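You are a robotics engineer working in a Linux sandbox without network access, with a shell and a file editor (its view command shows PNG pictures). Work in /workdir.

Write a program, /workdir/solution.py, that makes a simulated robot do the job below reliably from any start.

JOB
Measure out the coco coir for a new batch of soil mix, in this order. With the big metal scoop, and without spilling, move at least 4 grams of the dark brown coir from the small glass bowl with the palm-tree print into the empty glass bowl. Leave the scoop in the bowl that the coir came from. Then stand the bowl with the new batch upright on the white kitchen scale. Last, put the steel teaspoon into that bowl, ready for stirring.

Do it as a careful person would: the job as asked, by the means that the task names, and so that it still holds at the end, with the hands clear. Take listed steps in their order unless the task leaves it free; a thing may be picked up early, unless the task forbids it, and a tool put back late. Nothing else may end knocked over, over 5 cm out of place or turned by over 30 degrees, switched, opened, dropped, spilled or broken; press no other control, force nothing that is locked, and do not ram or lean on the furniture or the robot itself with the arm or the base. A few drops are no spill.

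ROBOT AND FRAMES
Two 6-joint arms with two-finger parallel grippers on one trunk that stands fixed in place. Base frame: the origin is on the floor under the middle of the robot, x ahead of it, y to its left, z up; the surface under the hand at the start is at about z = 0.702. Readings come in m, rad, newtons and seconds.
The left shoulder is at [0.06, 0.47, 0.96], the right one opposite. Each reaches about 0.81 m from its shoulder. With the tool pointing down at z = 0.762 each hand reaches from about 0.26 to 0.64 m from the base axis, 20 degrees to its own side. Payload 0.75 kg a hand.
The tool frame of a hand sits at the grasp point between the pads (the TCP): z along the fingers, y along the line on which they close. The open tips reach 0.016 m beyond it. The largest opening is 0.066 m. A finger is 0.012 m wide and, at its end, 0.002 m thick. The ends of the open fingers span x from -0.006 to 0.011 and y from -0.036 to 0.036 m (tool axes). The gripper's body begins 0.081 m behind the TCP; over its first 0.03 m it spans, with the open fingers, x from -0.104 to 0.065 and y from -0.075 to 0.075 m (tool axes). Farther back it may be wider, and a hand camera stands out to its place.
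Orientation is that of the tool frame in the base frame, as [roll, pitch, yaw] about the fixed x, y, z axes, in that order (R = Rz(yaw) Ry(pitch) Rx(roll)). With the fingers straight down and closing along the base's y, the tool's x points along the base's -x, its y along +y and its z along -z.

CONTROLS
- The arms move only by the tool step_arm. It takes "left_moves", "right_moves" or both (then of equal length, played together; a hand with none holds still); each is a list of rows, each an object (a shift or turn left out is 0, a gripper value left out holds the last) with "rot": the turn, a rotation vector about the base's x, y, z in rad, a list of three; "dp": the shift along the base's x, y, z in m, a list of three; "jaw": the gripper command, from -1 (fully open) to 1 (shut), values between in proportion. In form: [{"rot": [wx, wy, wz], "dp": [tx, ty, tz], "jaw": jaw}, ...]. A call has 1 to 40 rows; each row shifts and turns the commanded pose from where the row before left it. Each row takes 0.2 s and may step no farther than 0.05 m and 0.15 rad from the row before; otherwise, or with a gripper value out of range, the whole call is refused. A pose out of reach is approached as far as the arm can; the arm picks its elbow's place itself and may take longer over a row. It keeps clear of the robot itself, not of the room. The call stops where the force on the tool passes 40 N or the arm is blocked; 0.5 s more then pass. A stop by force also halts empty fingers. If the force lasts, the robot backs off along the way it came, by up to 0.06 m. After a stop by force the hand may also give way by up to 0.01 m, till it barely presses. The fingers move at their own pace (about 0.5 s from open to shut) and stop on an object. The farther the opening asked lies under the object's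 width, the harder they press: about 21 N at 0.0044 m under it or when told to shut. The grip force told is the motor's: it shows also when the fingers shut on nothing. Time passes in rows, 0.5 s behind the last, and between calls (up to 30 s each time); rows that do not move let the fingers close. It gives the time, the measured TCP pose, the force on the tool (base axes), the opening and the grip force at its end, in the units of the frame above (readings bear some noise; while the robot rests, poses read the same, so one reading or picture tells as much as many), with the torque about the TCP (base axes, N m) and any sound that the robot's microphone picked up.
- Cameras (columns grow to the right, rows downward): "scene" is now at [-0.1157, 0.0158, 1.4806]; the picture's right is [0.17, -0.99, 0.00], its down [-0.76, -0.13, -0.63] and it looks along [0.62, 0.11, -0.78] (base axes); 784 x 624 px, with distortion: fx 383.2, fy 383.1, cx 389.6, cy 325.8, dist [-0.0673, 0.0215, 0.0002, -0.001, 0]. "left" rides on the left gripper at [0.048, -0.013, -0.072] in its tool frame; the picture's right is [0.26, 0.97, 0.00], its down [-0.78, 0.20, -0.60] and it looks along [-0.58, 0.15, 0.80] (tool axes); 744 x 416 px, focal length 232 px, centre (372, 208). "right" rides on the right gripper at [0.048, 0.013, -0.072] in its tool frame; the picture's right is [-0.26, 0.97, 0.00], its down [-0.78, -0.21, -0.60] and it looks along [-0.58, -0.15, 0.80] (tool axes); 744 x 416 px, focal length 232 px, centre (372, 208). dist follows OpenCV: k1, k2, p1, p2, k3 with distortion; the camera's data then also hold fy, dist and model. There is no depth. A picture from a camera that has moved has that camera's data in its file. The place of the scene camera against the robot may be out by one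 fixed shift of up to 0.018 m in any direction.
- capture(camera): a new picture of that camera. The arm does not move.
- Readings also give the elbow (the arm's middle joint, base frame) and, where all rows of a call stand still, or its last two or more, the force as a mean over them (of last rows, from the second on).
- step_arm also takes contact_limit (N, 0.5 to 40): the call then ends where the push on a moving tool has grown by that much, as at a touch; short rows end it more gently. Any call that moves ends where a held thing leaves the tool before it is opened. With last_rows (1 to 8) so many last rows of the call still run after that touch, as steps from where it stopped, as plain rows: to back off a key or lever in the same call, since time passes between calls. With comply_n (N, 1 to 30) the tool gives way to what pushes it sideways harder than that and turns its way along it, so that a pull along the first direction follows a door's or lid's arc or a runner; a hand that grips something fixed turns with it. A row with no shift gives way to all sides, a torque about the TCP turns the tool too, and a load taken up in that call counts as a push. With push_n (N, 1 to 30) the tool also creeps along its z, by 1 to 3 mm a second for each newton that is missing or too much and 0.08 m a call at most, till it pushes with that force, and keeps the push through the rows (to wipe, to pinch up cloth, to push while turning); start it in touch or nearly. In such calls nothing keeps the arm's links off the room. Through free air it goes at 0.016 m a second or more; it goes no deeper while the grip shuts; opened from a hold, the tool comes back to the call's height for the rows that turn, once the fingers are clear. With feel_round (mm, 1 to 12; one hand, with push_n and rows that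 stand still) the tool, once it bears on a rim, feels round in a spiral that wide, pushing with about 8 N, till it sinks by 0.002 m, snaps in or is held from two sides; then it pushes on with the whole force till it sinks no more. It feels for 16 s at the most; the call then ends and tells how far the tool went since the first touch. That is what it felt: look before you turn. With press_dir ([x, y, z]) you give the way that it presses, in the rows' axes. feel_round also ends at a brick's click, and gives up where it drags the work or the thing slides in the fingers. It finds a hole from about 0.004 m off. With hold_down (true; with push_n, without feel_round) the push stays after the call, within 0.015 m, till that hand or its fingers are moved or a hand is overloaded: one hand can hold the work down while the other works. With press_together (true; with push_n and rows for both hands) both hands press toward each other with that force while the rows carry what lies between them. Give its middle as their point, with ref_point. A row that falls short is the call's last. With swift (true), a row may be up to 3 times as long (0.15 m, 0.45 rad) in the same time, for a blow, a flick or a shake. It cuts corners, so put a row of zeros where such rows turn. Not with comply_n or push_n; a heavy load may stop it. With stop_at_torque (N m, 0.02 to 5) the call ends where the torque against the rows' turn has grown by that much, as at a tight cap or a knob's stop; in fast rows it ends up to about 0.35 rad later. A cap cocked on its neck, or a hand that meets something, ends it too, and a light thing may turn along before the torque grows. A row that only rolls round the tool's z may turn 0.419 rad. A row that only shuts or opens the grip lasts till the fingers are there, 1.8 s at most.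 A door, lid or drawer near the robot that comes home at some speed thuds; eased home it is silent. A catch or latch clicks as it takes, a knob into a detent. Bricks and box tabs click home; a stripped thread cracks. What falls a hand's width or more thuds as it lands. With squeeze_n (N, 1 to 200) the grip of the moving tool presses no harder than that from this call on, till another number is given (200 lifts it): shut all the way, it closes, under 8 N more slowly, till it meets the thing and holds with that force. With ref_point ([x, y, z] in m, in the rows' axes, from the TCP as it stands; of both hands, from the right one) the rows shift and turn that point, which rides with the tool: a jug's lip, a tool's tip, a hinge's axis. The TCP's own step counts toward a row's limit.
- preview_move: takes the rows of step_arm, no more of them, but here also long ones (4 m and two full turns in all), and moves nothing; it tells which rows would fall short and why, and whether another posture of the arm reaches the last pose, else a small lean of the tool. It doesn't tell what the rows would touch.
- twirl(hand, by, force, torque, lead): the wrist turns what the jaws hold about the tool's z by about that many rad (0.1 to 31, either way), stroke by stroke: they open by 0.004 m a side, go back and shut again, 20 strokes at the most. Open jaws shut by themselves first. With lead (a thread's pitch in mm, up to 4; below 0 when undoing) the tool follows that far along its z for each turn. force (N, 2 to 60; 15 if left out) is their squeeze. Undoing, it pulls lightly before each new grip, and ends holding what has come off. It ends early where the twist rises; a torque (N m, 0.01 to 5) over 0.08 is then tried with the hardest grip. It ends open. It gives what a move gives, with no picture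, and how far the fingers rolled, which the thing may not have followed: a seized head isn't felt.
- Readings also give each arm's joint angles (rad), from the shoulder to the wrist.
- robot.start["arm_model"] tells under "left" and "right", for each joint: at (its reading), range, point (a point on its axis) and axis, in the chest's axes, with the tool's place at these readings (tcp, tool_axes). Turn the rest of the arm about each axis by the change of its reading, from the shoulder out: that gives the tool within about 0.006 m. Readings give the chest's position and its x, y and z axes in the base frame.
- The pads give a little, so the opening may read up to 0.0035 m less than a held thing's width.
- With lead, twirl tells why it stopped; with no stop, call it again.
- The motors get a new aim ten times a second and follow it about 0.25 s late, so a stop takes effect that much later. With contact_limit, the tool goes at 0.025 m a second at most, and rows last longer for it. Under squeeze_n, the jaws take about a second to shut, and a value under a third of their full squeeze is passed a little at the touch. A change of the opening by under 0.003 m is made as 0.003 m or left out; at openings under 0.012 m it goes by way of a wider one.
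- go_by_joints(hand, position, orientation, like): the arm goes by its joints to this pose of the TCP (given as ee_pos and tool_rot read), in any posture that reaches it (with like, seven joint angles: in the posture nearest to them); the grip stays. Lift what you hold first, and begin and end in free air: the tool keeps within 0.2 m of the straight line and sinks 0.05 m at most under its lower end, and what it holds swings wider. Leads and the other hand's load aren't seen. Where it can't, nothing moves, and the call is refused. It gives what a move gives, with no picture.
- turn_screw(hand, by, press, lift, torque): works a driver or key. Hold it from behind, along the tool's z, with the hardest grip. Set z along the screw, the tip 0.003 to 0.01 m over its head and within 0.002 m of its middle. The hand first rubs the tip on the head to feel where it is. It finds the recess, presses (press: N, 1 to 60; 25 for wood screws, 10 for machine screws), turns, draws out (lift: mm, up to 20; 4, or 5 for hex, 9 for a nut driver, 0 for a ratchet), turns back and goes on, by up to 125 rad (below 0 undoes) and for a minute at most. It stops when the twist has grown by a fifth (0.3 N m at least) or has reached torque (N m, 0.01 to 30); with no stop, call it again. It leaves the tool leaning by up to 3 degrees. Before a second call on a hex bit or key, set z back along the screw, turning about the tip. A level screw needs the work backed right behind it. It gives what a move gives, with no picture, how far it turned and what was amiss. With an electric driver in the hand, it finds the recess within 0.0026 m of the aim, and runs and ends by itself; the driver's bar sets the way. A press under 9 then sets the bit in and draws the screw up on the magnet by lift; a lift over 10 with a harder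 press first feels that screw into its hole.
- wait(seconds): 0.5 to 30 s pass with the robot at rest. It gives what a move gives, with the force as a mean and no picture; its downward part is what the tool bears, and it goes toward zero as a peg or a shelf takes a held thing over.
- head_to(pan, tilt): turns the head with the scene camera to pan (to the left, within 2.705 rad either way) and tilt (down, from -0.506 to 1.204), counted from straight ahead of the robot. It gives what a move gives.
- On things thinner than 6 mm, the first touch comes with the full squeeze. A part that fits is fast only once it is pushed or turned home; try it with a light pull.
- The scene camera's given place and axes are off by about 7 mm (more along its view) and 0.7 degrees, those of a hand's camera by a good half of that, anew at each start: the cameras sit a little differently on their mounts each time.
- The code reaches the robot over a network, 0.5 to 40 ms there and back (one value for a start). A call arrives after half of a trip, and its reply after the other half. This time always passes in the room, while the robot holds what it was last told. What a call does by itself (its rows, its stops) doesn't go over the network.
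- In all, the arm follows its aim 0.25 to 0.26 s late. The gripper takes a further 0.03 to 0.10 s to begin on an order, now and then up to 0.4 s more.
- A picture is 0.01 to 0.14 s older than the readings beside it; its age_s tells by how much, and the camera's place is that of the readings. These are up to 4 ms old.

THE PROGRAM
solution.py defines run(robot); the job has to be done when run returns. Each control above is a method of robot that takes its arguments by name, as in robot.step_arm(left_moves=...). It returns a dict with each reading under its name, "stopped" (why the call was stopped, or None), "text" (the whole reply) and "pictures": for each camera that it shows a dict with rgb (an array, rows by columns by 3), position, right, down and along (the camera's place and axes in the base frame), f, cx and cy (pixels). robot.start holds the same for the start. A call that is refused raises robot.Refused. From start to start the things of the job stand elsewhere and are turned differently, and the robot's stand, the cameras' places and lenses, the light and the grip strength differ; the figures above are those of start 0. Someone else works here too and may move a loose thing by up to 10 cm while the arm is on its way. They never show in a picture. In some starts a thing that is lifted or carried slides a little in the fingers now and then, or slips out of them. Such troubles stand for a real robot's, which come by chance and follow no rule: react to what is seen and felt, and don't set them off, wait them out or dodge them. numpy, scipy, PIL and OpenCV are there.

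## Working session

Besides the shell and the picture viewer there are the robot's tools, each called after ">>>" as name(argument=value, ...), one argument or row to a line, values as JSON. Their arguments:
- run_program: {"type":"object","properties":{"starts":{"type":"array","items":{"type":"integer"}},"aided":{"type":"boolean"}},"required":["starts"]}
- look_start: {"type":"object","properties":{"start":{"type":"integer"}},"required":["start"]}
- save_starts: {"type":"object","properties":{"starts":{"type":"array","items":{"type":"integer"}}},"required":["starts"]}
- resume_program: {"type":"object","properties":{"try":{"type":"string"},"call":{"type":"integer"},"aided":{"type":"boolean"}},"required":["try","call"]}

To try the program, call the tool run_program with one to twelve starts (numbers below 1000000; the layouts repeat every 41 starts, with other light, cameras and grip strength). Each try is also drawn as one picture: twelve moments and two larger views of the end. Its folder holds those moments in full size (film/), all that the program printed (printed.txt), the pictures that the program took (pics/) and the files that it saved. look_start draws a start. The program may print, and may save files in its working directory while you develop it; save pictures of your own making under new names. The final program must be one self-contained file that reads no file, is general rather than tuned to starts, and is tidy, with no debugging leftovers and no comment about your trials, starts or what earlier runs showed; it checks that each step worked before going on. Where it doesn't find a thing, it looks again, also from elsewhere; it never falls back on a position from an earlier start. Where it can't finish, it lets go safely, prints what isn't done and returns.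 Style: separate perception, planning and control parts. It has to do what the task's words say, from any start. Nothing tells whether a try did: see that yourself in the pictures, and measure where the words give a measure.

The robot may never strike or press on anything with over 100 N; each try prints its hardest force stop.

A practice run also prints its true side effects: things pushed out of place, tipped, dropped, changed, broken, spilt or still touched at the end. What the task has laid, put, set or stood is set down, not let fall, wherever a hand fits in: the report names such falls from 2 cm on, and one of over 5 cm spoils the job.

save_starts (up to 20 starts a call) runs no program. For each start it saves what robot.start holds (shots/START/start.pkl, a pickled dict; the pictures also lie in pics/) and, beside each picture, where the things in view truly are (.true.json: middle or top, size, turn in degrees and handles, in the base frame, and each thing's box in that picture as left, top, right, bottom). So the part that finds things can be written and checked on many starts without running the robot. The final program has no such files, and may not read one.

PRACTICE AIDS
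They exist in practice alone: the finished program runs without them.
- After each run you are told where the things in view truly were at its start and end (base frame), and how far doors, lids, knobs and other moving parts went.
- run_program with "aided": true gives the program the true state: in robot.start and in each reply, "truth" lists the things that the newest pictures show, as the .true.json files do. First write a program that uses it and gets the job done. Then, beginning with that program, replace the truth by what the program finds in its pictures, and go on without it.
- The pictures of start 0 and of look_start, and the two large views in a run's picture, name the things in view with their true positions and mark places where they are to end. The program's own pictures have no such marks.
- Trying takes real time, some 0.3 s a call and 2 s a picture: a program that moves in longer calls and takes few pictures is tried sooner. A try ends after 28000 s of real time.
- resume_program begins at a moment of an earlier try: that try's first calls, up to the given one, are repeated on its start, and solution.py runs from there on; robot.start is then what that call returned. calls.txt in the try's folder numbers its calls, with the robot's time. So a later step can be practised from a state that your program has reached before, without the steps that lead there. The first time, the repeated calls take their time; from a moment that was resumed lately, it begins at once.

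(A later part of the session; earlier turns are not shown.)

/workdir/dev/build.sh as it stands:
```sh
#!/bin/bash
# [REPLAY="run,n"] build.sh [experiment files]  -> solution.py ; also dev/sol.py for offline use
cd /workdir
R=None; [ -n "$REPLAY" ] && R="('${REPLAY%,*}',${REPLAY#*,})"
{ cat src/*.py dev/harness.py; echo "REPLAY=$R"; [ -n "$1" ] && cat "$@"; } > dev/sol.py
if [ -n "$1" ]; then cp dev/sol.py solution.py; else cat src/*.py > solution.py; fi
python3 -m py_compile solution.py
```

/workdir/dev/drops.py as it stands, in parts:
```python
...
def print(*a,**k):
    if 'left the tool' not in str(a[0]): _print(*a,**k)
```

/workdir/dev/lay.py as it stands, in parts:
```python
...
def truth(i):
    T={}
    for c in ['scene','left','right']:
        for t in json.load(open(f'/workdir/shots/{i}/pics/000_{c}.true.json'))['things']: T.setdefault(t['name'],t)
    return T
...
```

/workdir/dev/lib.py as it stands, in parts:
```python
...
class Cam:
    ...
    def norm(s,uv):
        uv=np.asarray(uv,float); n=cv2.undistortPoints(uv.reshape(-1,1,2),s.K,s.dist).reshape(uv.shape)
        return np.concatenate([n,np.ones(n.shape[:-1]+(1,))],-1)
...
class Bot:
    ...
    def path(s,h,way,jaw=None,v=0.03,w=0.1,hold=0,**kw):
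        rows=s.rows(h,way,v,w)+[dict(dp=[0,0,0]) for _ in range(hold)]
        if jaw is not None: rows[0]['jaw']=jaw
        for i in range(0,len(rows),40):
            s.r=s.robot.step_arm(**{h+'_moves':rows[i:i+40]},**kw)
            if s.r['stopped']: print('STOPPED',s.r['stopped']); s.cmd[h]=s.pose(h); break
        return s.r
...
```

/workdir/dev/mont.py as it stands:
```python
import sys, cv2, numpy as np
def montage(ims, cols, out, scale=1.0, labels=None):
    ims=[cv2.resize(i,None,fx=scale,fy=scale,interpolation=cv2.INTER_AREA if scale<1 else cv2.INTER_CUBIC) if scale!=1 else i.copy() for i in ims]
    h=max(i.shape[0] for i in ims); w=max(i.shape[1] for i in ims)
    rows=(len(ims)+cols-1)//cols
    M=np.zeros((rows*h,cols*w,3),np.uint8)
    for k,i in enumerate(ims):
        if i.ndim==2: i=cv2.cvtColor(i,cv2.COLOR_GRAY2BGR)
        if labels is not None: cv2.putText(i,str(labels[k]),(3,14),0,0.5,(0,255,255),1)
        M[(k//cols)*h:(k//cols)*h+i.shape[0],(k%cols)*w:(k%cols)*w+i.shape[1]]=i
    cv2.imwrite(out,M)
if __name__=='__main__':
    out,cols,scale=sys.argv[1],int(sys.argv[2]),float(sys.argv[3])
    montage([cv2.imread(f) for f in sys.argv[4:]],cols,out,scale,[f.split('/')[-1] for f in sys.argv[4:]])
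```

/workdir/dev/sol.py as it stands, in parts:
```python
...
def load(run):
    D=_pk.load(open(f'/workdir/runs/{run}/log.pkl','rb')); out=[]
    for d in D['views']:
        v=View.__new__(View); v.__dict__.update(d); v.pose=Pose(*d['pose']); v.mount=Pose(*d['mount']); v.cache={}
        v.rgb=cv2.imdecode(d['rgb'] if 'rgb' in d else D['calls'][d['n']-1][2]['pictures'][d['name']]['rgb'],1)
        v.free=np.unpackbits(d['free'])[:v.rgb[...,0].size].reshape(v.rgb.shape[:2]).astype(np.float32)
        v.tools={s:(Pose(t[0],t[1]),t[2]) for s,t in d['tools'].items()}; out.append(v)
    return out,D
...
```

```bash
cd /workdir && export OMP_NUM_THREADS=1 OPENBLAS_NUM_THREADS=1 && python3 - <<'EOF'
import numpy as np
A=np.load('dev/qf.npy'); q=A[:,1:7]; F=np.linalg.norm(A[:,7:10],axis=1)
for lo in np.arange(0.5,1.6,0.1):
    m=(q[:,2]>=lo)&(q[:,2]<lo+0.1)
    if m.any(): print(f"{lo:.1f} n={m.sum():5d} right={int(A[m,0].sum())} med={np.median(F[m]):.1f} p90={np.percentile(F[m],90):.1f} p99={np.percentile(F[m],99):.1f} max={F[m].max():.1f}")
m=F>22
for r in A[m][:40]: print(r.round(2))
EOF
```

```text
0.5 n=    5 right=2 med=30.7 p90=33.0 p99=34.1 max=34.2
0.6 n=   21 right=19 med=7.6 p90=30.1 p99=35.7 max=36.1
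0.7 n=  100 right=22 med=14.9 p90=30.7 p99=35.3 max=35.7
0.8 n=  392 right=75 med=21.5 p90=29.3 p99=35.3 max=37.8
0.9 n= 1417 right=451 med=19.2 p90=27.0 p99=31.0 max=35.7
1.0 n= 2049 right=712 med=20.2 p90=25.5 p99=29.6 max=33.8
1.1 n= 2190 right=687 med=20.1 p90=24.0 p99=27.3 max=31.3
1.2 n= 1644 right=555 med=18.7 p90=22.9 p99=25.6 max=27.7
1.3 n= 1225 right=491 med=16.2 p90=21.3 p99=24.6 max=27.7
1.4 n= 1596 right=763 med=14.0 p90=19.7 p99=22.9 max=25.3
1.5 n= 1241 right=781 med=10.0 p90=18.8 p99=21.5 max=23.0
[  1.     0.7    0.7    1.13   0.71   1.39   0.19 -16.9  -14.4    0.
   0.38  -0.04   0.92]
[  0.     0.39   0.51   1.2   -0.18   1.91  -0.21 -19.8    8.    -6.1
   0.45   0.35   0.98]
[  0.     1.1    0.7    1.03  -0.6    1.38   1.2  -11.2   23.8   -4.4
   0.41   0.03   0.94]
[  0.     0.39   0.51   1.2   -0.18   1.92  -0.21 -20.5    9.1   -5.9
   0.45   0.35   0.98]
[  0.     0.69   0.7    1.12   0.71   1.4    0.2  -17.6   16.2   -0.5
   0.38   0.03   0.92]
[  0.     0.77   1.03   0.98   0.96   0.88   2.33 -19.2   17.1    6.1
   0.43  -0.06   0.8 ]
[  1.     1.04   0.85   0.95  -0.22   1.74   2.5  -11.8  -21.1   -1.1
   0.34  -0.08   0.87]
[  0.     0.77   1.04   0.97   0.97   0.88   2.33 -17.6   18.2    5.6
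   0.43  -0.06   0.8 ]
[  1.     1.04   0.86   0.94  -0.21   1.75   2.49 -11.9  -21.3   -1.8
   0.34  -0.08   0.86]
[  0.     0.39   0.51   1.2   -0.18   1.92  -0.21 -20.5    9.1   -5.9
   0.45   0.35   0.98]
[  0.     0.69   0.7    1.12   0.71   1.4    0.2  -17.6   16.2   -0.5
   0.38   0.03   0.92]
[  0.     0.77   1.03   0.98   0.96   0.88   2.33 -19.2   17.1    6.1
   0.43  -0.06   0.8 ]
[  1.     1.04   0.84   0.92  -0.22   1.78   2.49 -12.2  -21.9   -1.8
   0.34  -0.08   0.88]
[  1.     1.08   0.98   0.66  -0.28   1.98   2.49 -14.6  -25.9   -3.2
   0.34  -0.06   0.89]
[  0.     0.39   0.51   1.2   -0.18   1.92  -0.21 -20.5    9.1   -5.9
   0.45   0.35   0.98]
[  0.     0.69   0.7    1.12   0.71   1.4    0.2  -17.6   16.2   -0.5
   0.38   0.03   0.92]
[  0.     0.77   1.03   0.98   0.96   0.88   2.33 -19.2   17.1    6.1
   0.43  -0.06   0.8 ]
[  1.     0.7    0.7    1.13   0.71   1.39   0.19 -16.5  -15.     0.1
   0.38  -0.03   0.92]
[  0.     0.39   0.51   1.2   -0.18   1.91  -0.21 -19.6    9.6   -5.
   0.45   0.35   0.98]
[  0.     1.1    0.7    1.03  -0.59   1.37   1.2  -11.9   23.4   -3.7
   0.41   0.03   0.94]
[ 0.00e+00  8.90e-01  7.30e-01  9.70e-01  2.00e-02  1.05e+00 -1.52e+00
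 -1.72e+01  2.09e+01 -2.60e+00  4.50e-01 -1.00e-02  9.20e-01]
[  1.     0.64   0.8    0.99   0.95   1.55  -1.96 -19.8  -16.     0.3
   0.39  -0.02   0.95]
[ 1.00e+00  6.40e-01  8.00e-01  1.02e+00  9.60e-01  1.52e+00 -2.01e+00
  2.46e+01  1.81e+01 -3.90e+00  3.90e-01 -2.00e-02  9.40e-01]
[ 1.00e+00  6.40e-01  7.70e-01  1.03e+00  9.80e-01  1.52e+00 -2.01e+00
  2.36e+01  1.77e+01 -3.20e+00  3.90e-01 -2.00e-02  9.60e-01]
[ 1.00e+00  6.40e-01  7.60e-01  1.04e+00  9.80e-01  1.52e+00 -2.01e+00
  2.26e+01  1.80e+01 -3.80e+00  3.90e-01 -2.00e-02  9.60e-01]
[ 1.00e+00  6.30e-01  8.10e-01  1.09e+00  9.80e-01  1.47e+00 -2.09e+00
 -2.15e+01 -1.46e+01  5.00e-01  3.90e-01 -2.00e-02  9.20e-01]
[  1.     0.63   0.78   1.01   0.94   1.52  -1.96 -21.7  -14.4   -2.4
   0.39  -0.03   0.95]
[ 1.00e+00  6.30e-01  7.80e-01  1.03e+00  9.80e-01  1.52e+00 -1.98e+00
  2.16e+01  1.52e+01 -3.50e+00  3.90e-01 -2.00e-02  9.50e-01]
[ 1.00e+00  6.40e-01  7.70e-01  1.03e+00  9.90e-01  1.52e+00 -2.02e+00
  2.28e+01  1.60e+01 -5.00e+00  3.90e-01 -2.00e-02  9.50e-01]
[ 1.00e+00  6.40e-01  7.70e-01  1.03e+00  9.80e-01  1.52e+00 -2.01e+00
  2.01e+01  1.33e+01 -4.10e+00  3.90e-01 -2.00e-02  9.50e-01]
[ 1.00e+00  6.40e-01  8.10e-01  1.09e+00  9.80e-01  1.46e+00 -2.10e+00
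 -2.09e+01 -1.51e+01 -8.00e-01  3.90e-01 -2.00e-02  9.20e-01]
[  1.     0.68   0.89   0.77   0.69   1.87  -2.26 -25.3  -19.7   -2.9
   0.37  -0.06   0.94]
[ 1.    0.67  0.89  0.78  0.7   1.88 -2.3  24.2  18.9  -1.7   0.37 -0.07
  0.93]
[ 1.    0.67  0.88  0.79  0.72  1.88 -2.31 27.3  21.8  -1.9   0.37 -0.07
  0.94]
[  1.     0.67   0.91   0.86   0.7    1.79  -2.38 -18.4  -16.3    0.2
   0.37  -0.06   0.9 ]
[ 1.    0.67  0.91  0.87  0.7   1.79 -2.38 24.8  20.2  -3.5   0.37 -0.07
  0.9 ]
[ 1.    0.98  0.51  1.33 -0.15  1.23 -2.2  12.8  18.9  -0.6   0.36 -0.07
  0.92]
[  0.     0.7    0.7    1.12   0.71   1.39   0.19 -17.5   16.    -0.4
   0.38   0.03   0.92]
[ 0.    1.4   0.74  1.07 -0.84  1.   -1.96 -5.1  24.2  -0.2   0.29 -0.12
  0.94]
[ 0.    1.4   0.81  1.04 -0.86  0.97 -1.92 -5.5  23.8   1.1   0.29 -0.12
  0.91]
```

```bash
cd /workdir && export OMP_NUM_THREADS=1 OPENBLAS_NUM_THREADS=1 && dev/build.sh && cmp solution.py dev/final_0445.py && cat > dev/z7.py <<'EOF'
from lay import *
out=[]
for i in range(41):
    try: T=truth(i)
    except Exception as e: print(i,'no shots'); continue
    b=T.get('medium palm-print bowl'); c=T.get('small palm-print bowl')
    if not b: print(i,'-'); continue
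    out.append((np.hypot(b['centre'][0]-0.06,b['centre'][1]+0.47),i,b['centre'][:2],c['centre'][:2] if c else None))
for o in sorted(out,reverse=True): print(f"{o[0]:.3f}",*o[1:])
EOF
cd dev && python3 z7.py
```

```text
0.717 30 [0.42, 0.15] [0.486, -0.038]
0.717 22 [0.42, 0.15] [0.51, -0.02]
0.717 15 [0.42, 0.15] [0.51, -0.02]
0.649 35 [0.37, 0.1] [0.46, -0.07]
0.649 34 [0.37, 0.1] [0.46, -0.07]
0.649 32 [0.37, 0.1] [0.46, -0.07]
0.649 23 [0.37, 0.1] [0.46, -0.07]
0.649 21 [0.37, 0.1] [0.46, -0.07]
0.649 18 [0.37, 0.1] [0.46, -0.07]
0.649 12 [0.37, 0.1] [0.46, -0.07]
0.649 0 [0.37, 0.1] [0.46, -0.07]
0.632 36 [0.42, 0.05] [0.51, -0.12]
0.632 31 [0.42, 0.05] [0.51, -0.12]
0.632 27 [0.42, 0.05] [0.51, -0.12]
0.632 20 [0.42, 0.05] [0.473, -0.173]
0.632 17 [0.42, 0.05] [0.478, -0.158]
0.632 9 [0.42, 0.05] [0.51, -0.12]
0.632 7 [0.42, 0.05] [0.51, -0.12]
0.632 3 [0.42, 0.05] [0.51, -0.12]
0.615 4 [0.381, 0.055] [0.46, -0.152]
0.605 37 [0.37, 0.05] [0.447, -0.135]
0.605 33 [0.37, 0.05] [0.46, -0.12]
0.605 6 [0.37, 0.05] [0.46, -0.12]
0.592 29 [0.42, 0.0] [0.51, -0.17]
0.587 24 [0.321, 0.056] [0.46, -0.12]
0.574 2 [0.391, -0.001] [0.477, -0.197]
0.563 39 [0.37, 0.0] [0.46, -0.17]
0.563 38 [0.37, 0.0] [0.46, -0.17]
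0.563 28 [0.37, 0.0] [0.46, -0.17]
0.563 25 [0.37, 0.0] [0.46, -0.17]
0.563 19 [0.37, 0.0] [0.46, -0.17]
0.563 16 [0.37, 0.0] [0.46, -0.17]
0.563 13 [0.37, 0.0] [0.437, -0.21]
0.563 5 [0.37, 0.0] [0.46, -0.17]
0.553 26 [0.42, -0.05] [0.469, -0.243]
0.553 1 [0.42, -0.05] [0.51, -0.22]
0.537 40 [0.32, 0.0] [0.41, -0.17]
0.537 8 [0.32, 0.0] [0.41, -0.17]
0.522 14 [0.37, -0.05] [0.46, -0.22]
0.522 11 [0.37, -0.05] [0.46, -0.22]
0.494 10 [0.32, -0.05] [0.41, -0.22]
```

>>> run_program(
  starts=[492,504,507,510,513,514,515,522,524,526,527,554],
)

```text
start 492: the program ran to its end; ended at 710 s after 361 calls; force stops 0; side effects: none; picture: runs/063_start492/film.png
truly, at the start (base frame, m): flour scoop middle [0.262, -0.164, 0.723], turned 142.0 degrees; small palm-print bowl middle [0.46, -0.07, 0.738], turned -90.0 degrees; medium palm-print bowl middle [0.37, 0.1, 0.742], turned -90.0 degrees; kitchen scale pan top [0.338, 0.29, 0.72], turned -90.0 degrees; teaspoon middle [0.554, 0.096, 0.709], turned 19.0 degrees; kitchen scale middle [0.32, 0.29, 0.711], turned -90.0 degrees; kitchen scale tare button middle [0.234, 0.235, 0.721], slid to -0.0 (shut 0.0, open 0.002); small nursery pot middle [0.495, -0.27, 0.744], turned -90.0 degrees; small flamingo bowl middle [0.61, 0.345, 0.738], turned -35.0 degrees; plain glass tumbler middle [0.515, 0.475, 0.745], turned -20.0 degrees; potted climbing plant middle [0.69, -0.22, 0.815], turned -90.0 degrees
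truly, at the end (base frame, m): flour scoop middle [0.416, -0.044, 0.79], turned 151.0 degrees; small palm-print bowl middle [0.46, -0.07, 0.738], turned -90.0 degrees; medium palm-print bowl middle [0.336, 0.291, 0.76], turned -92.0 degrees; kitchen scale pan top [0.338, 0.29, 0.72], turned -90.0 degrees; teaspoon middle [0.329, 0.307, 0.76], turned -100.0 degrees; wooden spoon middle [0.25, -0.55, 0.71], turned -90.0 degrees; plain glass tumbler middle [0.515, 0.475, 0.745], turned -20.0 degrees; measuring jug middle [0.5, -0.7, 0.774], turned -70.0 degrees; kitchen scale middle [0.32, 0.29, 0.711], turned -90.0 degrees; small nursery pot middle [0.495, -0.27, 0.744], turned -90.0 degrees; kitchen scale tare button middle [0.234, 0.235, 0.721], slid to -0.0 (shut 0.0, open 0.002)
truly, parts that move: kitchen scale tare button slides from 0 (shut) to 2 (open) mm: -0 at the start, -0 to -0 on the way, -0 at the end; plant mister bottle trigger turns from 0 (shut) to 20 (open) degrees: -0 at the start, -0 to -0 on the way, -0 at the end
Setback: the teaspoon isn't where it was.
Setback: the left arm stopped: stopped in row 8 (left hand): the held thing left the tool; the commanded pose is now the measured one.
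Setback: the teaspoon isn't where it was.

start 504: the program ran to its end; ended at 726 s after 371 calls; force stops 0; side effects: none; picture: runs/063_start504/film.png
truly, at the start (base frame, m): flour scoop middle [0.258, -0.123, 0.723], turned 162.0 degrees; small palm-print bowl middle [0.46, -0.07, 0.738], turned -90.0 degrees; medium palm-print bowl middle [0.37, 0.1, 0.742], turned -90.0 degrees; kitchen scale pan top [0.338, 0.29, 0.72], turned -90.0 degrees; teaspoon middle [0.557, 0.107, 0.709], turned 57.0 degrees; kitchen scale middle [0.32, 0.29, 0.711], turned -90.0 degrees; small flamingo bowl middle [0.61, 0.345, 0.738], turned -35.0 degrees; plain glass tumbler middle [0.515, 0.475, 0.745], turned -20.0 degrees; small nursery pot middle [0.495, -0.27, 0.744], turned -90.0 degrees; kitchen scale tare button middle [0.234, 0.235, 0.721], slid to -0.0 (shut 0.0, open 0.002); palm-print tumbler middle [0.64, 0.485, 0.745], turned 0.0 degrees; potted climbing plant middle [0.69, -0.22, 0.815], turned -90.0 degrees; paper cocktail parasol middle [0.821, 0.27, 0.83], turned -85.0 degrees
truly, at the end (base frame, m): flour scoop middle [0.419, -0.041, 0.79], turned 151.0 degrees; small palm-print bowl middle [0.463, -0.067, 0.738], turned -93.0 degrees; medium palm-print bowl middle [0.335, 0.29, 0.76], turned -96.0 degrees; kitchen scale pan top [0.338, 0.29, 0.72], turned -90.0 degrees; teaspoon middle [0.316, 0.31, 0.769], turned -39.0 degrees; wooden spoon middle [0.25, -0.55, 0.71], turned -90.0 degrees; measuring jug middle [0.5, -0.7, 0.774], turned -70.0 degrees; plain glass tumbler middle [0.515, 0.475, 0.745], turned -20.0 degrees; kitchen scale middle [0.32, 0.29, 0.711], turned -90.0 degrees; small nursery pot middle [0.495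, -0.27, 0.744], turned -90.0 degrees
truly, parts that move: kitchen scale tare button slides from 0 (shut) to 2 (open) mm: -0 at the start, -0 to -0 on the way, -0 at the end; plant mister bottle trigger turns from 0 (shut) to 20 (open) degrees: -0 at the start, -0 to -0 on the way, -0 at the end

start 507: the program ran to its end; ended at 738 s after 373 calls; force stops 0; side effects: none; picture: runs/063_start507/film.png
truly, at the start (base frame, m): flour scoop middle [0.274, -0.17, 0.723], turned -75.0 degrees; small palm-print bowl middle [0.51, -0.02, 0.738], turned -90.0 degrees; medium palm-print bowl middle [0.42, 0.15, 0.742], turned -90.0 degrees; kitchen scale pan top [0.388, 0.34, 0.72], turned -90.0 degrees; teaspoon middle [0.638, 0.153, 0.709], turned 103.0 degrees; kitchen scale tare button middle [0.284, 0.285, 0.721], slid to -0.0 (shut 0.0, open 0.002); kitchen scale middle [0.37, 0.34, 0.711], turned -90.0 degrees; small nursery pot middle [0.545, -0.22, 0.744], turned -90.0 degrees; potted climbing plant middle [0.74, -0.17, 0.815], turned -90.0 degrees
truly, at the end (base frame, m): flour scoop middle [0.467, 0.005, 0.788], turned 150.0 degrees; small palm-print bowl middle [0.51, -0.02, 0.738], turned -90.0 degrees; medium palm-print bowl middle [0.387, 0.34, 0.76], turned -94.0 degrees; kitchen scale pan top [0.388, 0.34, 0.72], turned -90.0 degrees; teaspoon middle [0.375, 0.333, 0.76], turned 30.0 degrees; wooden spoon middle [0.3, -0.5, 0.71], turned -90.0 degrees; kitchen scale middle [0.37, 0.34, 0.711], turned -90.0 degrees; measuring jug middle [0.55, -0.65, 0.774], turned -70.0 degrees; plain glass tumbler middle [0.565, 0.525, 0.745], turned -20.0 degrees; kitchen scale tare button middle [0.284, 0.285, 0.721],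 slid to -0.0 (shut 0.0, open 0.002)
truly, parts that move: kitchen scale tare button slides from 0 (shut) to 2 (open) mm: -0 at the start, -0 to -0 on the way, -0 at the end; plant mister bottle trigger turns from 0 (shut) to 20 (open) degrees: -0 at the start, -0 to -0 on the way, -0 at the end

start 510: the program ran to its end; ended at 587 s after 298 calls; force stops 0; side effects: none; picture: runs/063_start510/film.png
truly, at the start (base frame, m): flour scoop middle [0.245, -0.155, 0.723], turned 17.0 degrees; small palm-print bowl middle [0.46, -0.07, 0.738], turned -90.0 degrees; medium palm-print bowl middle [0.37, 0.1, 0.742], turned -90.0 degrees; kitchen scale pan top [0.338, 0.29, 0.72], turned -90.0 degrees; teaspoon middle [0.583, 0.159, 0.709], turned 27.0 degrees; kitchen scale tare button middle [0.234, 0.235, 0.721], slid to -0.0 (shut 0.0, open 0.002); kitchen scale middle [0.32, 0.29, 0.711], turned -90.0 degrees; small nursery pot middle [0.495, -0.27, 0.744], turned -90.0 degrees
truly, at the end (base frame, m): flour scoop middle [0.417, -0.04, 0.789], turned 149.0 degrees; small palm-print bowl middle [0.46, -0.07, 0.738], turned -90.0 degrees; medium palm-print bowl middle [0.338, 0.283, 0.76], turned -90.0 degrees; kitchen scale pan top [0.338, 0.29, 0.72], turned -90.0 degrees; teaspoon middle [0.329, 0.294, 0.758], turned 108.0 degrees; wooden spoon middle [0.25, -0.55, 0.71], turned -90.0 degrees; plain glass tumbler middle [0.515, 0.475, 0.745], turned -20.0 degrees; measuring jug middle [0.5, -0.7, 0.774], turned -70.0 degrees; kitchen scale middle [0.32, 0.29, 0.711], turned -90.0 degrees; small nursery pot middle [0.495, -0.27, 0.744], turned -90.0 degrees
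truly, parts that move: kitchen scale tare button slides from 0 (shut) to 2 (open) mm: -0 at the start, -0 to -0 on the way, -0 at the end
Setback: the teaspoon isn't where it was.

start 513: the program ran to its end; ended at 838 s after 399 calls; force stops 0; side effects: none; picture: runs/063_start513/film.png
truly, at the start (base frame, m): flour scoop middle [0.25, -0.157, 0.723], turned -4.0 degrees; small palm-print bowl middle [0.46, -0.07, 0.738], turned -90.0 degrees; medium palm-print bowl middle [0.37, 0.1, 0.742], turned -90.0 degrees; kitchen scale pan top [0.338, 0.29, 0.72], turned -90.0 degrees; teaspoon middle [0.581, 0.134, 0.709], turned 22.0 degrees; kitchen scale tare button middle [0.234, 0.235, 0.721], slid to -0.0 (shut 0.0, open 0.002); kitchen scale middle [0.32, 0.29, 0.711], turned -90.0 degrees; small nursery pot middle [0.495, -0.27, 0.744], turned -90.0 degrees
truly, at the end (base frame, m): flour scoop middle [0.419, -0.102, 0.788], turned -135.0 degrees; small palm-print bowl middle [0.46, -0.07, 0.738], turned -90.0 degrees; medium palm-print bowl middle [0.337, 0.29, 0.76], turned -93.0 degrees; kitchen scale pan top [0.338, 0.29, 0.72], turned -90.0 degrees; teaspoon middle [0.338, 0.304, 0.759], turned -86.0 degrees; wooden spoon middle [0.25, -0.55, 0.71], turned -90.0 degrees; plain glass tumbler middle [0.515, 0.475, 0.745], turned -20.0 degrees; measuring jug middle [0.5, -0.7, 0.774], turned -70.0 degrees; kitchen scale middle [0.32, 0.29, 0.711], turned -90.0 degrees; small nursery pot middle [0.495, -0.27, 0.744], turned -90.0 degrees
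truly, parts that move: kitchen scale tare button slides from 0 (shut) to 2 (open) mm: -0 at the start, -0 to -0 on the way, -0 at the end
Setback: the teaspoon isn't in the fingers.
Setback: the left arm stopped: stopped in row 13 (left hand): the held thing left the tool; the commanded pose is now the measured one.

start 514: the program ran to its end; ended at 661 s after 336 calls; force stops 0; side effects: none; picture: runs/063_start514/film.png
truly, at the start (base frame, m): flour scoop middle [0.309, -0.176, 0.723], turned 78.0 degrees; small palm-print bowl middle [0.51, -0.02, 0.738], turned -90.0 degrees; medium palm-print bowl middle [0.42, 0.15, 0.742], turned -90.0 degrees; kitchen scale pan top [0.388, 0.34, 0.72], turned -90.0 degrees; teaspoon middle [0.622, 0.16, 0.709], turned 56.0 degrees; kitchen scale tare button middle [0.284, 0.285, 0.721], slid to -0.0 (shut 0.0, open 0.002); kitchen scale middle [0.37, 0.34, 0.711], turned -90.0 degrees; small nursery pot middle [0.545, -0.22, 0.744], turned -90.0 degrees; potted climbing plant middle [0.74, -0.17, 0.815], turned -90.0 degrees; small flamingo bowl middle [0.66, 0.395, 0.738], turned -35.0 degrees
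truly, at the end (base frame, m): flour scoop middle [0.466, 0.005, 0.789], turned 151.0 degrees; small palm-print bowl middle [0.51, -0.02, 0.738], turned -90.0 degrees; medium palm-print bowl middle [0.387, 0.34, 0.76], turned -96.0 degrees; kitchen scale pan top [0.388, 0.34, 0.72], turned -90.0 degrees; teaspoon middle [0.374, 0.367, 0.77], turned -56.0 degrees; wooden spoon middle [0.3, -0.5, 0.71], turned -90.0 degrees; kitchen scale middle [0.37, 0.34, 0.711], turned -90.0 degrees; measuring jug middle [0.55, -0.65, 0.774], turned -70.0 degrees; plain glass tumbler middle [0.565, 0.525, 0.745], turned -20.0 degrees; kitchen scale tare button middle [0.284, 0.285, 0.721], slid to -0.0 (shut 0.0, open 0.002)
truly, parts that move: kitchen scale tare button slides from 0 (shut) to 2 (open) mm: -0 at the start, -0 to -0 on the way, -0 at the end; plant mister bottle trigger turns from 0 (shut) to 20 (open) degrees: -0 at the start, -0 to -0 on the way, -0 at the end
Setback: the scoop isn't where it was.
Setback: the teaspoon isn't in the fingers.
Setback: the teaspoon isn't where it was.

start 515: the program ran to its end; ended at 588 s after 307 calls; force stops 0; side effects: none; picture: runs/063_start515/film.png
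truly, at the start (base frame, m): flour scoop middle [0.26, -0.18, 0.723], turned 67.0 degrees; small palm-print bowl middle [0.46, -0.07, 0.738], turned -90.0 degrees; medium palm-print bowl middle [0.37, 0.1, 0.742], turned -90.0 degrees; kitchen scale pan top [0.338, 0.29, 0.72], turned -90.0 degrees; teaspoon middle [0.543, 0.098, 0.709], turned -45.0 degrees; kitchen scale middle [0.32, 0.29, 0.711], turned -90.0 degrees; kitchen scale tare button middle [0.234, 0.235, 0.721], slid to -0.0 (shut 0.0, open 0.002); small flamingo bowl middle [0.61, 0.345, 0.738], turned -35.0 degrees; plain glass tumbler middle [0.515, 0.475, 0.745], turned -20.0 degrees; small nursery pot middle [0.495, -0.27, 0.744], turned -90.0 degrees
truly, at the end (base frame, m): flour scoop middle [0.416, -0.046, 0.788], turned 150.0 degrees; small palm-print bowl middle [0.46, -0.07, 0.738], turned -90.0 degrees; medium palm-print bowl middle [0.337, 0.289, 0.76], turned -93.0 degrees; kitchen scale pan top [0.338, 0.29, 0.72], turned -90.0 degrees; teaspoon middle [0.326, 0.301, 0.76], turned -14.0 degrees; wooden spoon middle [0.25, -0.55, 0.71], turned -90.0 degrees; plain glass tumbler middle [0.515, 0.475, 0.745], turned -20.0 degrees; measuring jug middle [0.5, -0.7, 0.774], turned -70.0 degrees; kitchen scale middle [0.32, 0.29, 0.711], turned -90.0 degrees; small nursery pot middle [0.495, -0.27, 0.744], turned -90.0 degrees
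truly, parts that move: kitchen scale tare button slides from 0 (shut) to 2 (open) mm: -0 at the start, -0 to -0 on the way, -0 at the end; plant mister bottle trigger turns from 0 (shut) to 20 (open) degrees: -0 at the start, -0 to -0 on the way, -0 at the end

start 522: the program ran to its end; ended at 856 s after 440 calls; force stops 0; side effects: none; picture: runs/063_start522/film.png
truly, at the start (base frame, m): flour scoop middle [0.271, -0.134, 0.723], turned 125.0 degrees; small palm-print bowl middle [0.486, -0.038, 0.738], turned -87.0 degrees; medium palm-print bowl middle [0.42, 0.15, 0.742], turned -90.0 degrees; kitchen scale pan top [0.388, 0.34, 0.72], turned -90.0 degrees; teaspoon middle [0.636, 0.205, 0.709], turned -29.0 degrees; kitchen scale tare button middle [0.284, 0.285, 0.721], slid to -0.0 (shut 0.0, open 0.002); small nursery pot middle [0.545, -0.22, 0.744], turned -90.0 degrees; kitchen scale middle [0.37, 0.34, 0.711], turned -90.0 degrees; potted climbing plant middle [0.74, -0.17, 0.815], turned -90.0 degrees
truly, at the end (base frame, m): flour scoop middle [0.438, -0.022, 0.789], turned 166.0 degrees; small palm-print bowl middle [0.486, -0.038, 0.738], turned -87.0 degrees; medium palm-print bowl middle [0.388, 0.343, 0.76], turned -101.0 degrees; kitchen scale pan top [0.388, 0.34, 0.72], turned -90.0 degrees; teaspoon middle [0.379, 0.347, 0.76], turned -16.0 degrees; wooden spoon middle [0.3, -0.5, 0.71], turned -90.0 degrees; measuring jug middle [0.55, -0.65, 0.774], turned -70.0 degrees; kitchen scale middle [0.37, 0.34, 0.711], turned -90.0 degrees; plain glass tumbler middle [0.565, 0.525, 0.745], turned -20.0 degrees; kitchen scale tare button middle [0.284, 0.285, 0.721], slid to -0.0 (shut 0.0, open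 0.002)
truly, parts that move: kitchen scale tare button slides from 0 (shut) to 2 (open) mm: -0 at the start, -0 to -0 on the way, -0 at the end; plant mister bottle trigger turns from 0 (shut) to 20 (open) degrees: -0 at the start, -0 to -0 on the way, -0 at the end

start 524: the program ran to its end; ended at 986 s after 506 calls; force stops 0; side effects: none; picture: runs/063_start524/film.png
truly, at the start (base frame, m): flour scoop middle [0.253, -0.177, 0.723], turned 161.0 degrees; small palm-print bowl middle [0.46, -0.07, 0.738], turned -90.0 degrees; medium palm-print bowl middle [0.37, 0.1, 0.742], turned -90.0 degrees; kitchen scale pan top [0.338, 0.29, 0.72], turned -90.0 degrees; teaspoon middle [0.545, 0.161, 0.709], turned -159.0 degrees; kitchen scale middle [0.32, 0.29, 0.711], turned -90.0 degrees; small nursery pot middle [0.495, -0.27, 0.744], turned -90.0 degrees; potted climbing plant middle [0.69, -0.22, 0.815], turned -90.0 degrees; small flamingo bowl middle [0.61, 0.345, 0.738], turned -35.0 degrees; plain glass tumbler middle [0.515, 0.475, 0.745], turned -20.0 degrees
truly, at the end (base frame, m): flour scoop middle [0.41, -0.083, 0.788], turned -163.0 degrees; small palm-print bowl middle [0.46, -0.07, 0.738], turned -90.0 degrees; medium palm-print bowl middle [0.335, 0.291, 0.76], turned -95.0 degrees; kitchen scale pan top [0.338, 0.29, 0.72], turned -90.0 degrees; teaspoon middle [0.338, 0.304, 0.759], turned -120.0 degrees; wooden spoon middle [0.25, -0.55, 0.71], turned -90.0 degrees; plain glass tumbler middle [0.515, 0.475, 0.745], turned -20.0 degrees; measuring jug middle [0.5, -0.7, 0.774], turned -70.0 degrees; kitchen scale middle [0.32, 0.29, 0.711], turned -90.0 degrees; small nursery pot middle [0.513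, -0.283, 0.744], turned -83.0 degrees
truly, parts that move: kitchen scale tare button slides from 0 (shut) to 2 (open) mm: -0 at the start, -0 to -0 on the way, -0 at the end
Setback: the scoop isn't where it was.

start 526: the program ran to its end; ended at 729 s after 370 calls; force stops 0; side effects: none; picture: runs/063_start526/film.png
truly, at the start (base frame, m): flour scoop middle [0.244, -0.133, 0.723], turned 142.0 degrees; small palm-print bowl middle [0.46, -0.07, 0.738], turned -90.0 degrees; medium palm-print bowl middle [0.37, 0.1, 0.742], turned -90.0 degrees; kitchen scale pan top [0.338, 0.29, 0.72], turned -90.0 degrees; teaspoon middle [0.582, 0.116, 0.709], turned -81.0 degrees; kitchen scale middle [0.32, 0.29, 0.711], turned -90.0 degrees; small flamingo bowl middle [0.61, 0.345, 0.738], turned -35.0 degrees; plain glass tumbler middle [0.515, 0.475, 0.745], turned -20.0 degrees; kitchen scale tare button middle [0.234, 0.235, 0.721], slid to -0.0 (shut 0.0, open 0.002); palm-print tumbler middle [0.64, 0.485, 0.745], turned 0.0 degrees; paper cocktail parasol middle [0.821, 0.27, 0.83], turned -85.0 degrees; flamingo stirrer middle [0.838, 0.279, 0.808], turned -89.0 degrees; spotted paper straw middle [0.842, 0.265, 0.825], turned -88.0 degrees; small nursery pot middle [0.495, -0.27, 0.744], turned -90.0 degrees; tall flamingo glass middle [0.829, 0.271, 0.782], turned -90.0 degrees; potted tradescantia middle [0.809, 0.409, 0.863], turned -90.0 degrees
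truly, at the end (base frame, m): flour scoop middle [0.414, -0.083, 0.787], turned -165.0 degrees; small palm-print bowl middle [0.46, -0.07, 0.738], turned -90.0 degrees; medium palm-print bowl middle [0.335, 0.292, 0.76], turned -98.0 degrees; kitchen scale pan top [0.338, 0.29, 0.72], turned -90.0 degrees; teaspoon middle [0.323, 0.299, 0.759], turned -30.0 degrees; wooden spoon middle [0.25, -0.55, 0.71], turned -90.0 degrees; plain glass tumbler middle [0.515, 0.475, 0.745], turned -20.0 degrees; measuring jug middle [0.5, -0.7, 0.774], turned -70.0 degrees; kitchen scale middle [0.32, 0.29, 0.711], turned -90.0 degrees; small nursery pot middle [0.495, -0.27, 0.744], turned -90.0 degrees
truly, parts that move: kitchen scale tare button slides from 0 (shut) to 2 (open) mm: -0 at the start, -0 to -0 on the way, -0 at the end
Setback: the right arm stopped: stopped in row 6 (right hand): the held thing left the tool; the commanded pose is now the measured one.
Setback: the left arm stopped: stopped in row 8 (left hand): the held thing left the tool; the commanded pose is now the measured one.
Setback: the left arm stopped: stopped in row 8 (left hand): the held thing left the tool; the commanded pose is now the measured one.

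start 527: the program ran to its end; ended at 733 s after 371 calls; force stops 0; side effects: none; picture: runs/063_start527/film.png
truly, at the start (base frame, m): flour scoop middle [0.273, -0.225, 0.723], turned 70.0 degrees; small palm-print bowl middle [0.46, -0.07, 0.738], turned -90.0 degrees; medium palm-print bowl middle [0.37, 0.1, 0.742], turned -90.0 degrees; kitchen scale pan top [0.338, 0.29, 0.72], turned -90.0 degrees; teaspoon middle [0.596, 0.162, 0.709], turned -158.0 degrees; kitchen scale tare button middle [0.234, 0.235, 0.721], slid to -0.0 (shut 0.0, open 0.002); kitchen scale middle [0.32, 0.29, 0.711], turned -90.0 degrees; small nursery pot middle [0.495, -0.27, 0.744], turned -90.0 degrees
truly, at the end (base frame, m): flour scoop middle [0.419, -0.044, 0.787], turned 150.0 degrees; small palm-print bowl middle [0.46, -0.07, 0.738], turned -90.0 degrees; medium palm-print bowl middle [0.337, 0.29, 0.76], turned -99.0 degrees; kitchen scale pan top [0.338, 0.29, 0.72], turned -90.0 degrees; teaspoon middle [0.33, 0.302, 0.76], turned -80.0 degrees; wooden spoon middle [0.25, -0.55, 0.71], turned -90.0 degrees; measuring jug middle [0.5, -0.7, 0.774], turned -70.0 degrees; plain glass tumbler middle [0.515, 0.475, 0.745], turned -20.0 degrees; kitchen scale middle [0.32, 0.29, 0.711], turned -90.0 degrees; small nursery pot middle [0.495, -0.27, 0.744], turned -90.0 degrees
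truly, parts that move: kitchen scale tare button slides from 0 (shut) to 2 (open) mm: -0 at the start, -0 to -0 on the way, -0 at the end

start 554: the program ran to its end; ended at 873 s after 434 calls; force stops 0; side effects: none; picture: runs/063_start554/film.png
truly, at the start (base frame, m): flour scoop middle [0.25, -0.157, 0.723], turned -4.0 degrees; small palm-print bowl middle [0.46, -0.07, 0.738], turned -90.0 degrees; medium palm-print bowl middle [0.37, 0.1, 0.742], turned -90.0 degrees; kitchen scale pan top [0.338, 0.29, 0.72], turned -90.0 degrees; teaspoon middle [0.581, 0.134, 0.709], turned 22.0 degrees; kitchen scale middle [0.32, 0.29, 0.711], turned -90.0 degrees; kitchen scale tare button middle [0.234, 0.235, 0.721], slid to -0.0 (shut 0.0, open 0.002); small nursery pot middle [0.495, -0.27, 0.744], turned -90.0 degrees; small flamingo bowl middle [0.61, 0.345, 0.738], turned -35.0 degrees; plain glass tumbler middle [0.515, 0.475, 0.745], turned -20.0 degrees; potted climbing plant middle [0.69, -0.22, 0.815], turned -90.0 degrees
truly, at the end (base frame, m): flour scoop middle [0.423, -0.036, 0.788], turned 134.0 degrees; small palm-print bowl middle [0.46, -0.07, 0.738], turned -90.0 degrees; medium palm-print bowl middle [0.338, 0.29, 0.76], turned -100.0 degrees; kitchen scale pan top [0.338, 0.29, 0.72], turned -90.0 degrees; teaspoon middle [0.303, 0.289, 0.771], turned 20.0 degrees; wooden spoon middle [0.25, -0.55, 0.71], turned -90.0 degrees; plain glass tumbler middle [0.515, 0.475, 0.745], turned -20.0 degrees; measuring jug middle [0.5, -0.7, 0.774], turned -70.0 degrees; kitchen scale middle [0.32, 0.29, 0.711], turned -90.0 degrees; small nursery pot middle [0.495, -0.27, 0.744], turned -90.0 degrees
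truly, parts that move: kitchen scale tare button slides from 0 (shut) to 2 (open) mm: -0 at the start, -0 to -0 on the way, -0 at the end
Setback: the teaspoon isn't where it was.
```

```bash
cd /workdir && export OMP_NUM_THREADS=1 OPENBLAS_NUM_THREADS=1 && cat dev/disp3.py | head -40; python3 dev/disp3.py 063 492:0.338,0.29 504:0.338,0.29 507:0.388,0.34 510:0.338,0.29 513:0.338,0.29 514:0.388,0.34 515:0.338,0.29 522:0.388,0.34 524:0.338,0.29 526:0.338,0.29 527:0.338,0.29 554:0.338,0.29
```

```text
# disp3.py run start:x,y ...   (x,y = true pan top)  -> view/a.png: the display in the try's own last pictures
import sys,glob,json,cv2,numpy as np; sys.path.insert(0,'/workdir/dev')
from mont import montage
def proj(c,P):
    d=P-np.array(c['position']); x,y,z=(d@np.array(c[k]) for k in('right','down','along')); z=np.maximum(z,1e-3); x,y=x/z,y/z
    if 'dist' in c:
        r=x*x+y*y; k=1+c['dist'][0]*r+c['dist'][1]*r*r; x,y=x*k,y*k
    return (c['f']*x+c['cx']).astype(np.float32),(c.get('fy',c['f'])*y+c['cy']).astype(np.float32)
ims=[];lab=[]
for a in sys.argv[2:]:
    s,xy=a.split(':'); x,y=map(float,xy.split(',')); d=f'/workdir/runs/{sys.argv[1]}_start{s}/pics'
    A,B=np.meshgrid(np.arange(-0.065,-0.14,-0.0006),np.arange(0.065,-0.075,-0.0006),indexing='ij'); P=np.stack([x+A,y+B,0*A+0.72],-1)
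    opts=[]
    for f in sorted(glob.glob(d+'/*.json'),key=lambda f:int(f.split('/')[-1].split('_')[0]))[-int(__import__("os").environ.get("N",14)):]:
        c=json.load(open(f)); im=cv2.imread(f[:-4]+'png'); u,v=proj(c,P); r=cv2.remap(im,u,v,cv2.INTER_CUBIC)
        b,g,rr=cv2.split(r.astype(float)+1); white=np.median(r.reshape(-1,3)[r.reshape(-1,3).min(1)>=np.percentile(r.min(2),70)],0)+1
        green=((g/white[1])/(rr/white[2])>1.07)&(g>70)&((b/white[0])/(rr/white[2])>0.98)
        res=np.hypot(u[60,0]-u[60,-1],v[60,0]-v[60,-1])*np.hypot(u[0,100]-u[-1,100],v[0,100]-v[-1,100])
        opts.append((min(green.sum(),1800)*min(res,9000)**0.5*(res<1e6),f.split('/')[-1][:-5],r))
    for o in sorted(opts,key=lambda o:-o[0])[:int(__import__("os").environ.get("K",2))]: ims.append(o[2]); lab.append(s+' '+o[1])
montage(ims,4,'/workdir/view/a.png',1,lab)
```

View /workdir/view/a.png

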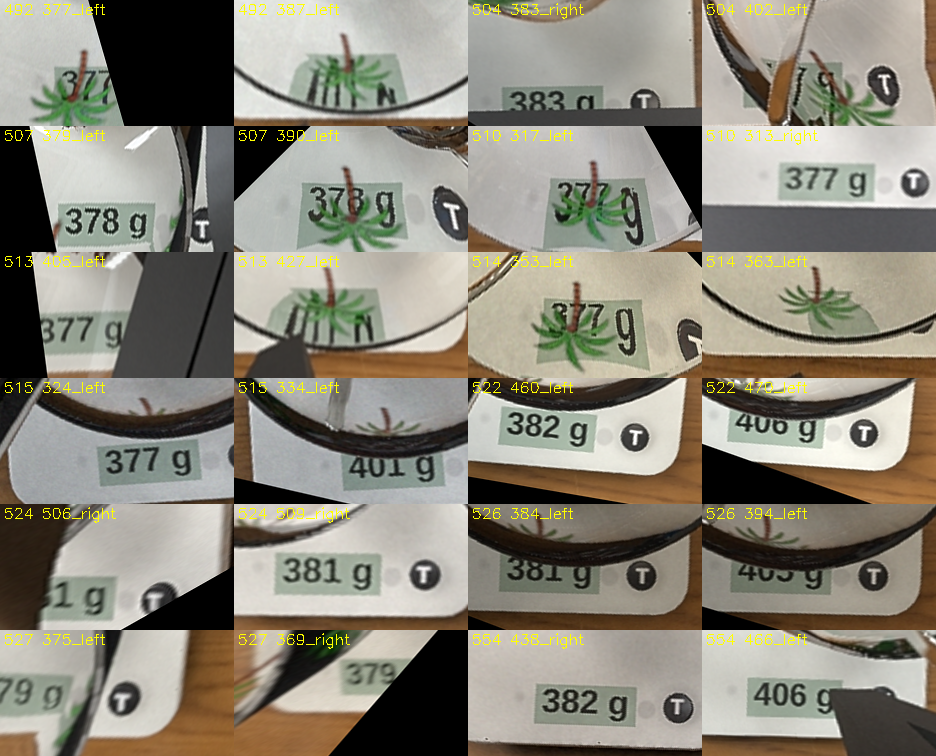

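View /workdir/runs/063_start524/film.png

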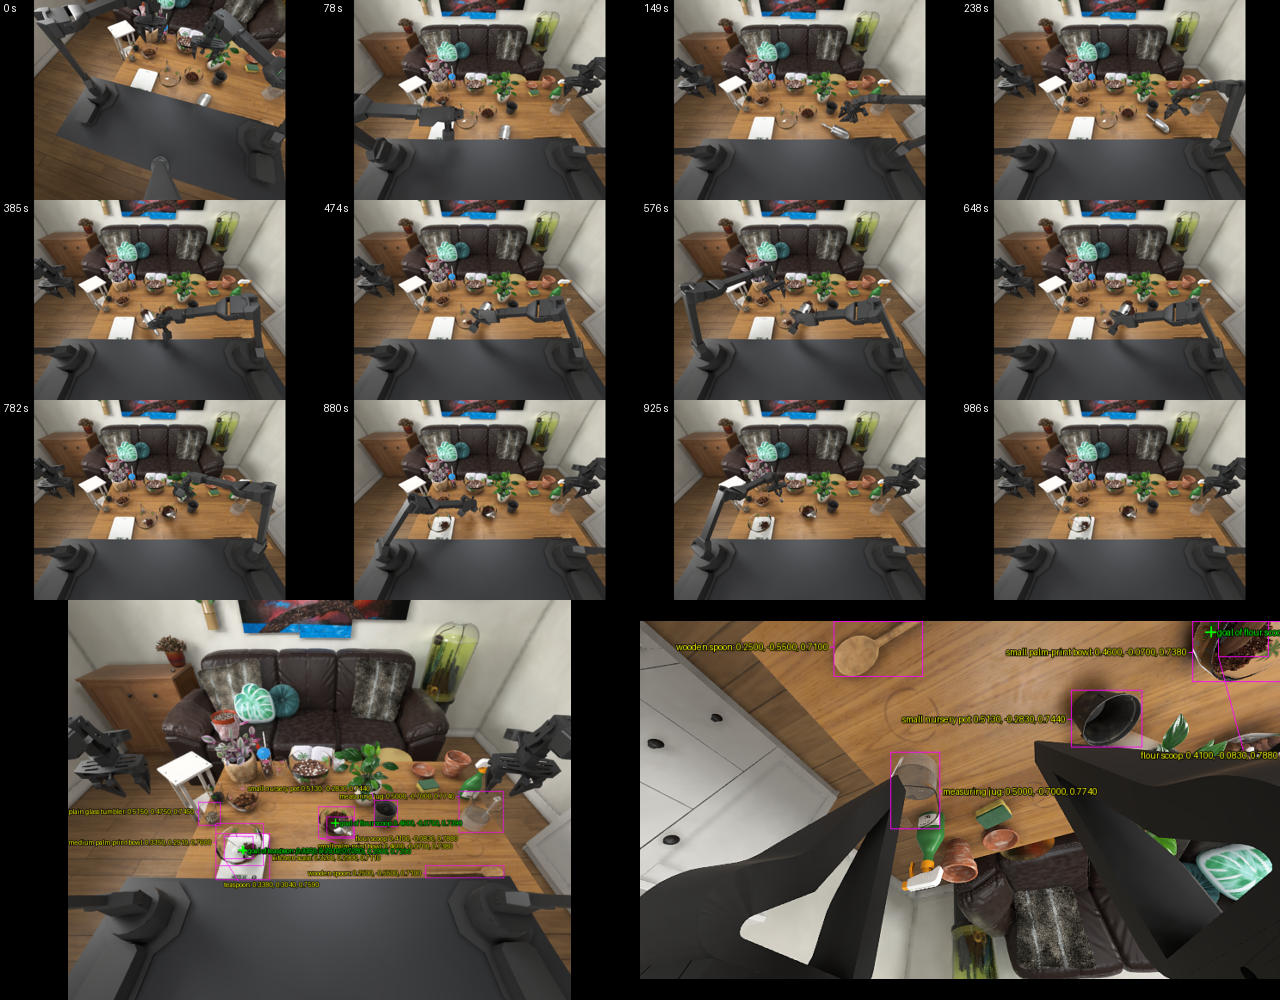

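```bash
cd /workdir && cat dev/diffs.py; ls runs/063_start524/pics/*_scene.png | sed 's/.*\///' | tr '\n' ' '
```

```text
import sys,cv2,glob,numpy as np; sys.path.insert(0,'/workdir/dev')
from mont import montage
ims=[];lab=[]
for d in sys.argv[1:]:
    a=sorted(glob.glob(d+'/pics/*scene.png'),key=lambda f:int(f.split('/')[-1].split('_')[0]))
    A=cv2.imread([f for f in a if int(f.split('/')[-1].split('_')[0])>30][0]); B=cv2.imread(a[-1])
    g=lambda x:cv2.cvtColor(x,cv2.COLOR_BGR2GRAY)
    ims.append(np.dstack([g(A),g(A),g(B)])[230:440,200:660]); lab.append(d.split('start')[1])
montage(ims,4,'/workdir/view/a.png',1,lab)
000_scene.png 067_scene.png 075_scene.png 081_scene.png 100_scene.png 106_scene.png 127_scene.png 133_scene.png 144_scene.png 151_scene.png 169_scene.png 175_scene.png 193_scene.png 205_scene.png 221_scene.png 234_scene.png 251_scene.png 256_scene.png 268_scene.png 279_scene.png 295_scene.png 306_scene.png 323_scene.png 329_scene.png 339_scene.png 350_scene.png 366_scene.png 377_scene.png 392_scene.png 398_scene.png 408_scene.png 419_scene.png 432_scene.png 440_scene.png 445_scene.png 461_scene.png 472_scene.png 485_scene.png 492_scene.png 498_scene.png 513_scene.png 526_scene.png 539_scene.png 
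```

```bash
cd /workdir && python3 - <<'EOF'
import sys,cv2; sys.path.insert(0,'dev')
from mont import montage
n=['067','075','081','100','106','127','133','144','151','169','175','193']
montage([cv2.imread(f'runs/063_start524/pics/{k}_scene.png')[270:450,370:610] for k in n],4,'view/a.png',1.4,n)
EOF
sed -n 55,175p runs/063_start524/calls.txt | awk '{printf "%s:%s ",$1,substr($4,1,4)}'
```

```text
55:step 56:wait 57:capt 58:step 59:wait 60:capt 61:capt 62:step 63:step 64:wait 65:capt 66:capt 67:step 68:wait 69:step 70:step 71:step 72:wait 73:step 74:step 75:step 76:step 77:step 78:wait 79:capt 80:step 81:wait 82:capt 83:capt 84:step 85:step 86:wait 87:capt 88:capt 89:step 90:wait 91:step 92:step 93:step 94:step 95:step 96:wait 97:step 98:step 99:step 100:step 101:step 102:wait 103:capt 104:step 105:wait 106:capt 107:capt 108:step 109:step 110:wait 111:capt 112:capt 113:step 114:wait 115:step 116:step 117:wait 118:capt 119:step 120:wait 121:capt 122:capt 123:step 124:step 125:step 126:wait 127:capt 128:capt 129:step 130:wait 131:step 132:step 133:step 134:wait 135:step 136:step 137:step 138:step 139:step 140:wait 141:capt 142:step 143:wait 144:capt 145:capt 146:step 147:step 148:wait 149:capt 150:capt 151:step 152:wait 153:step 154:step 155:step 156:step 157:step 158:step 159:wait 160:capt 161:step 162:wait 163:capt 164:step 165:wait 166:capt 167:capt 168:step 169:step 170:wait 171:capt 172:step 173:wait 174:capt 175:step 
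```

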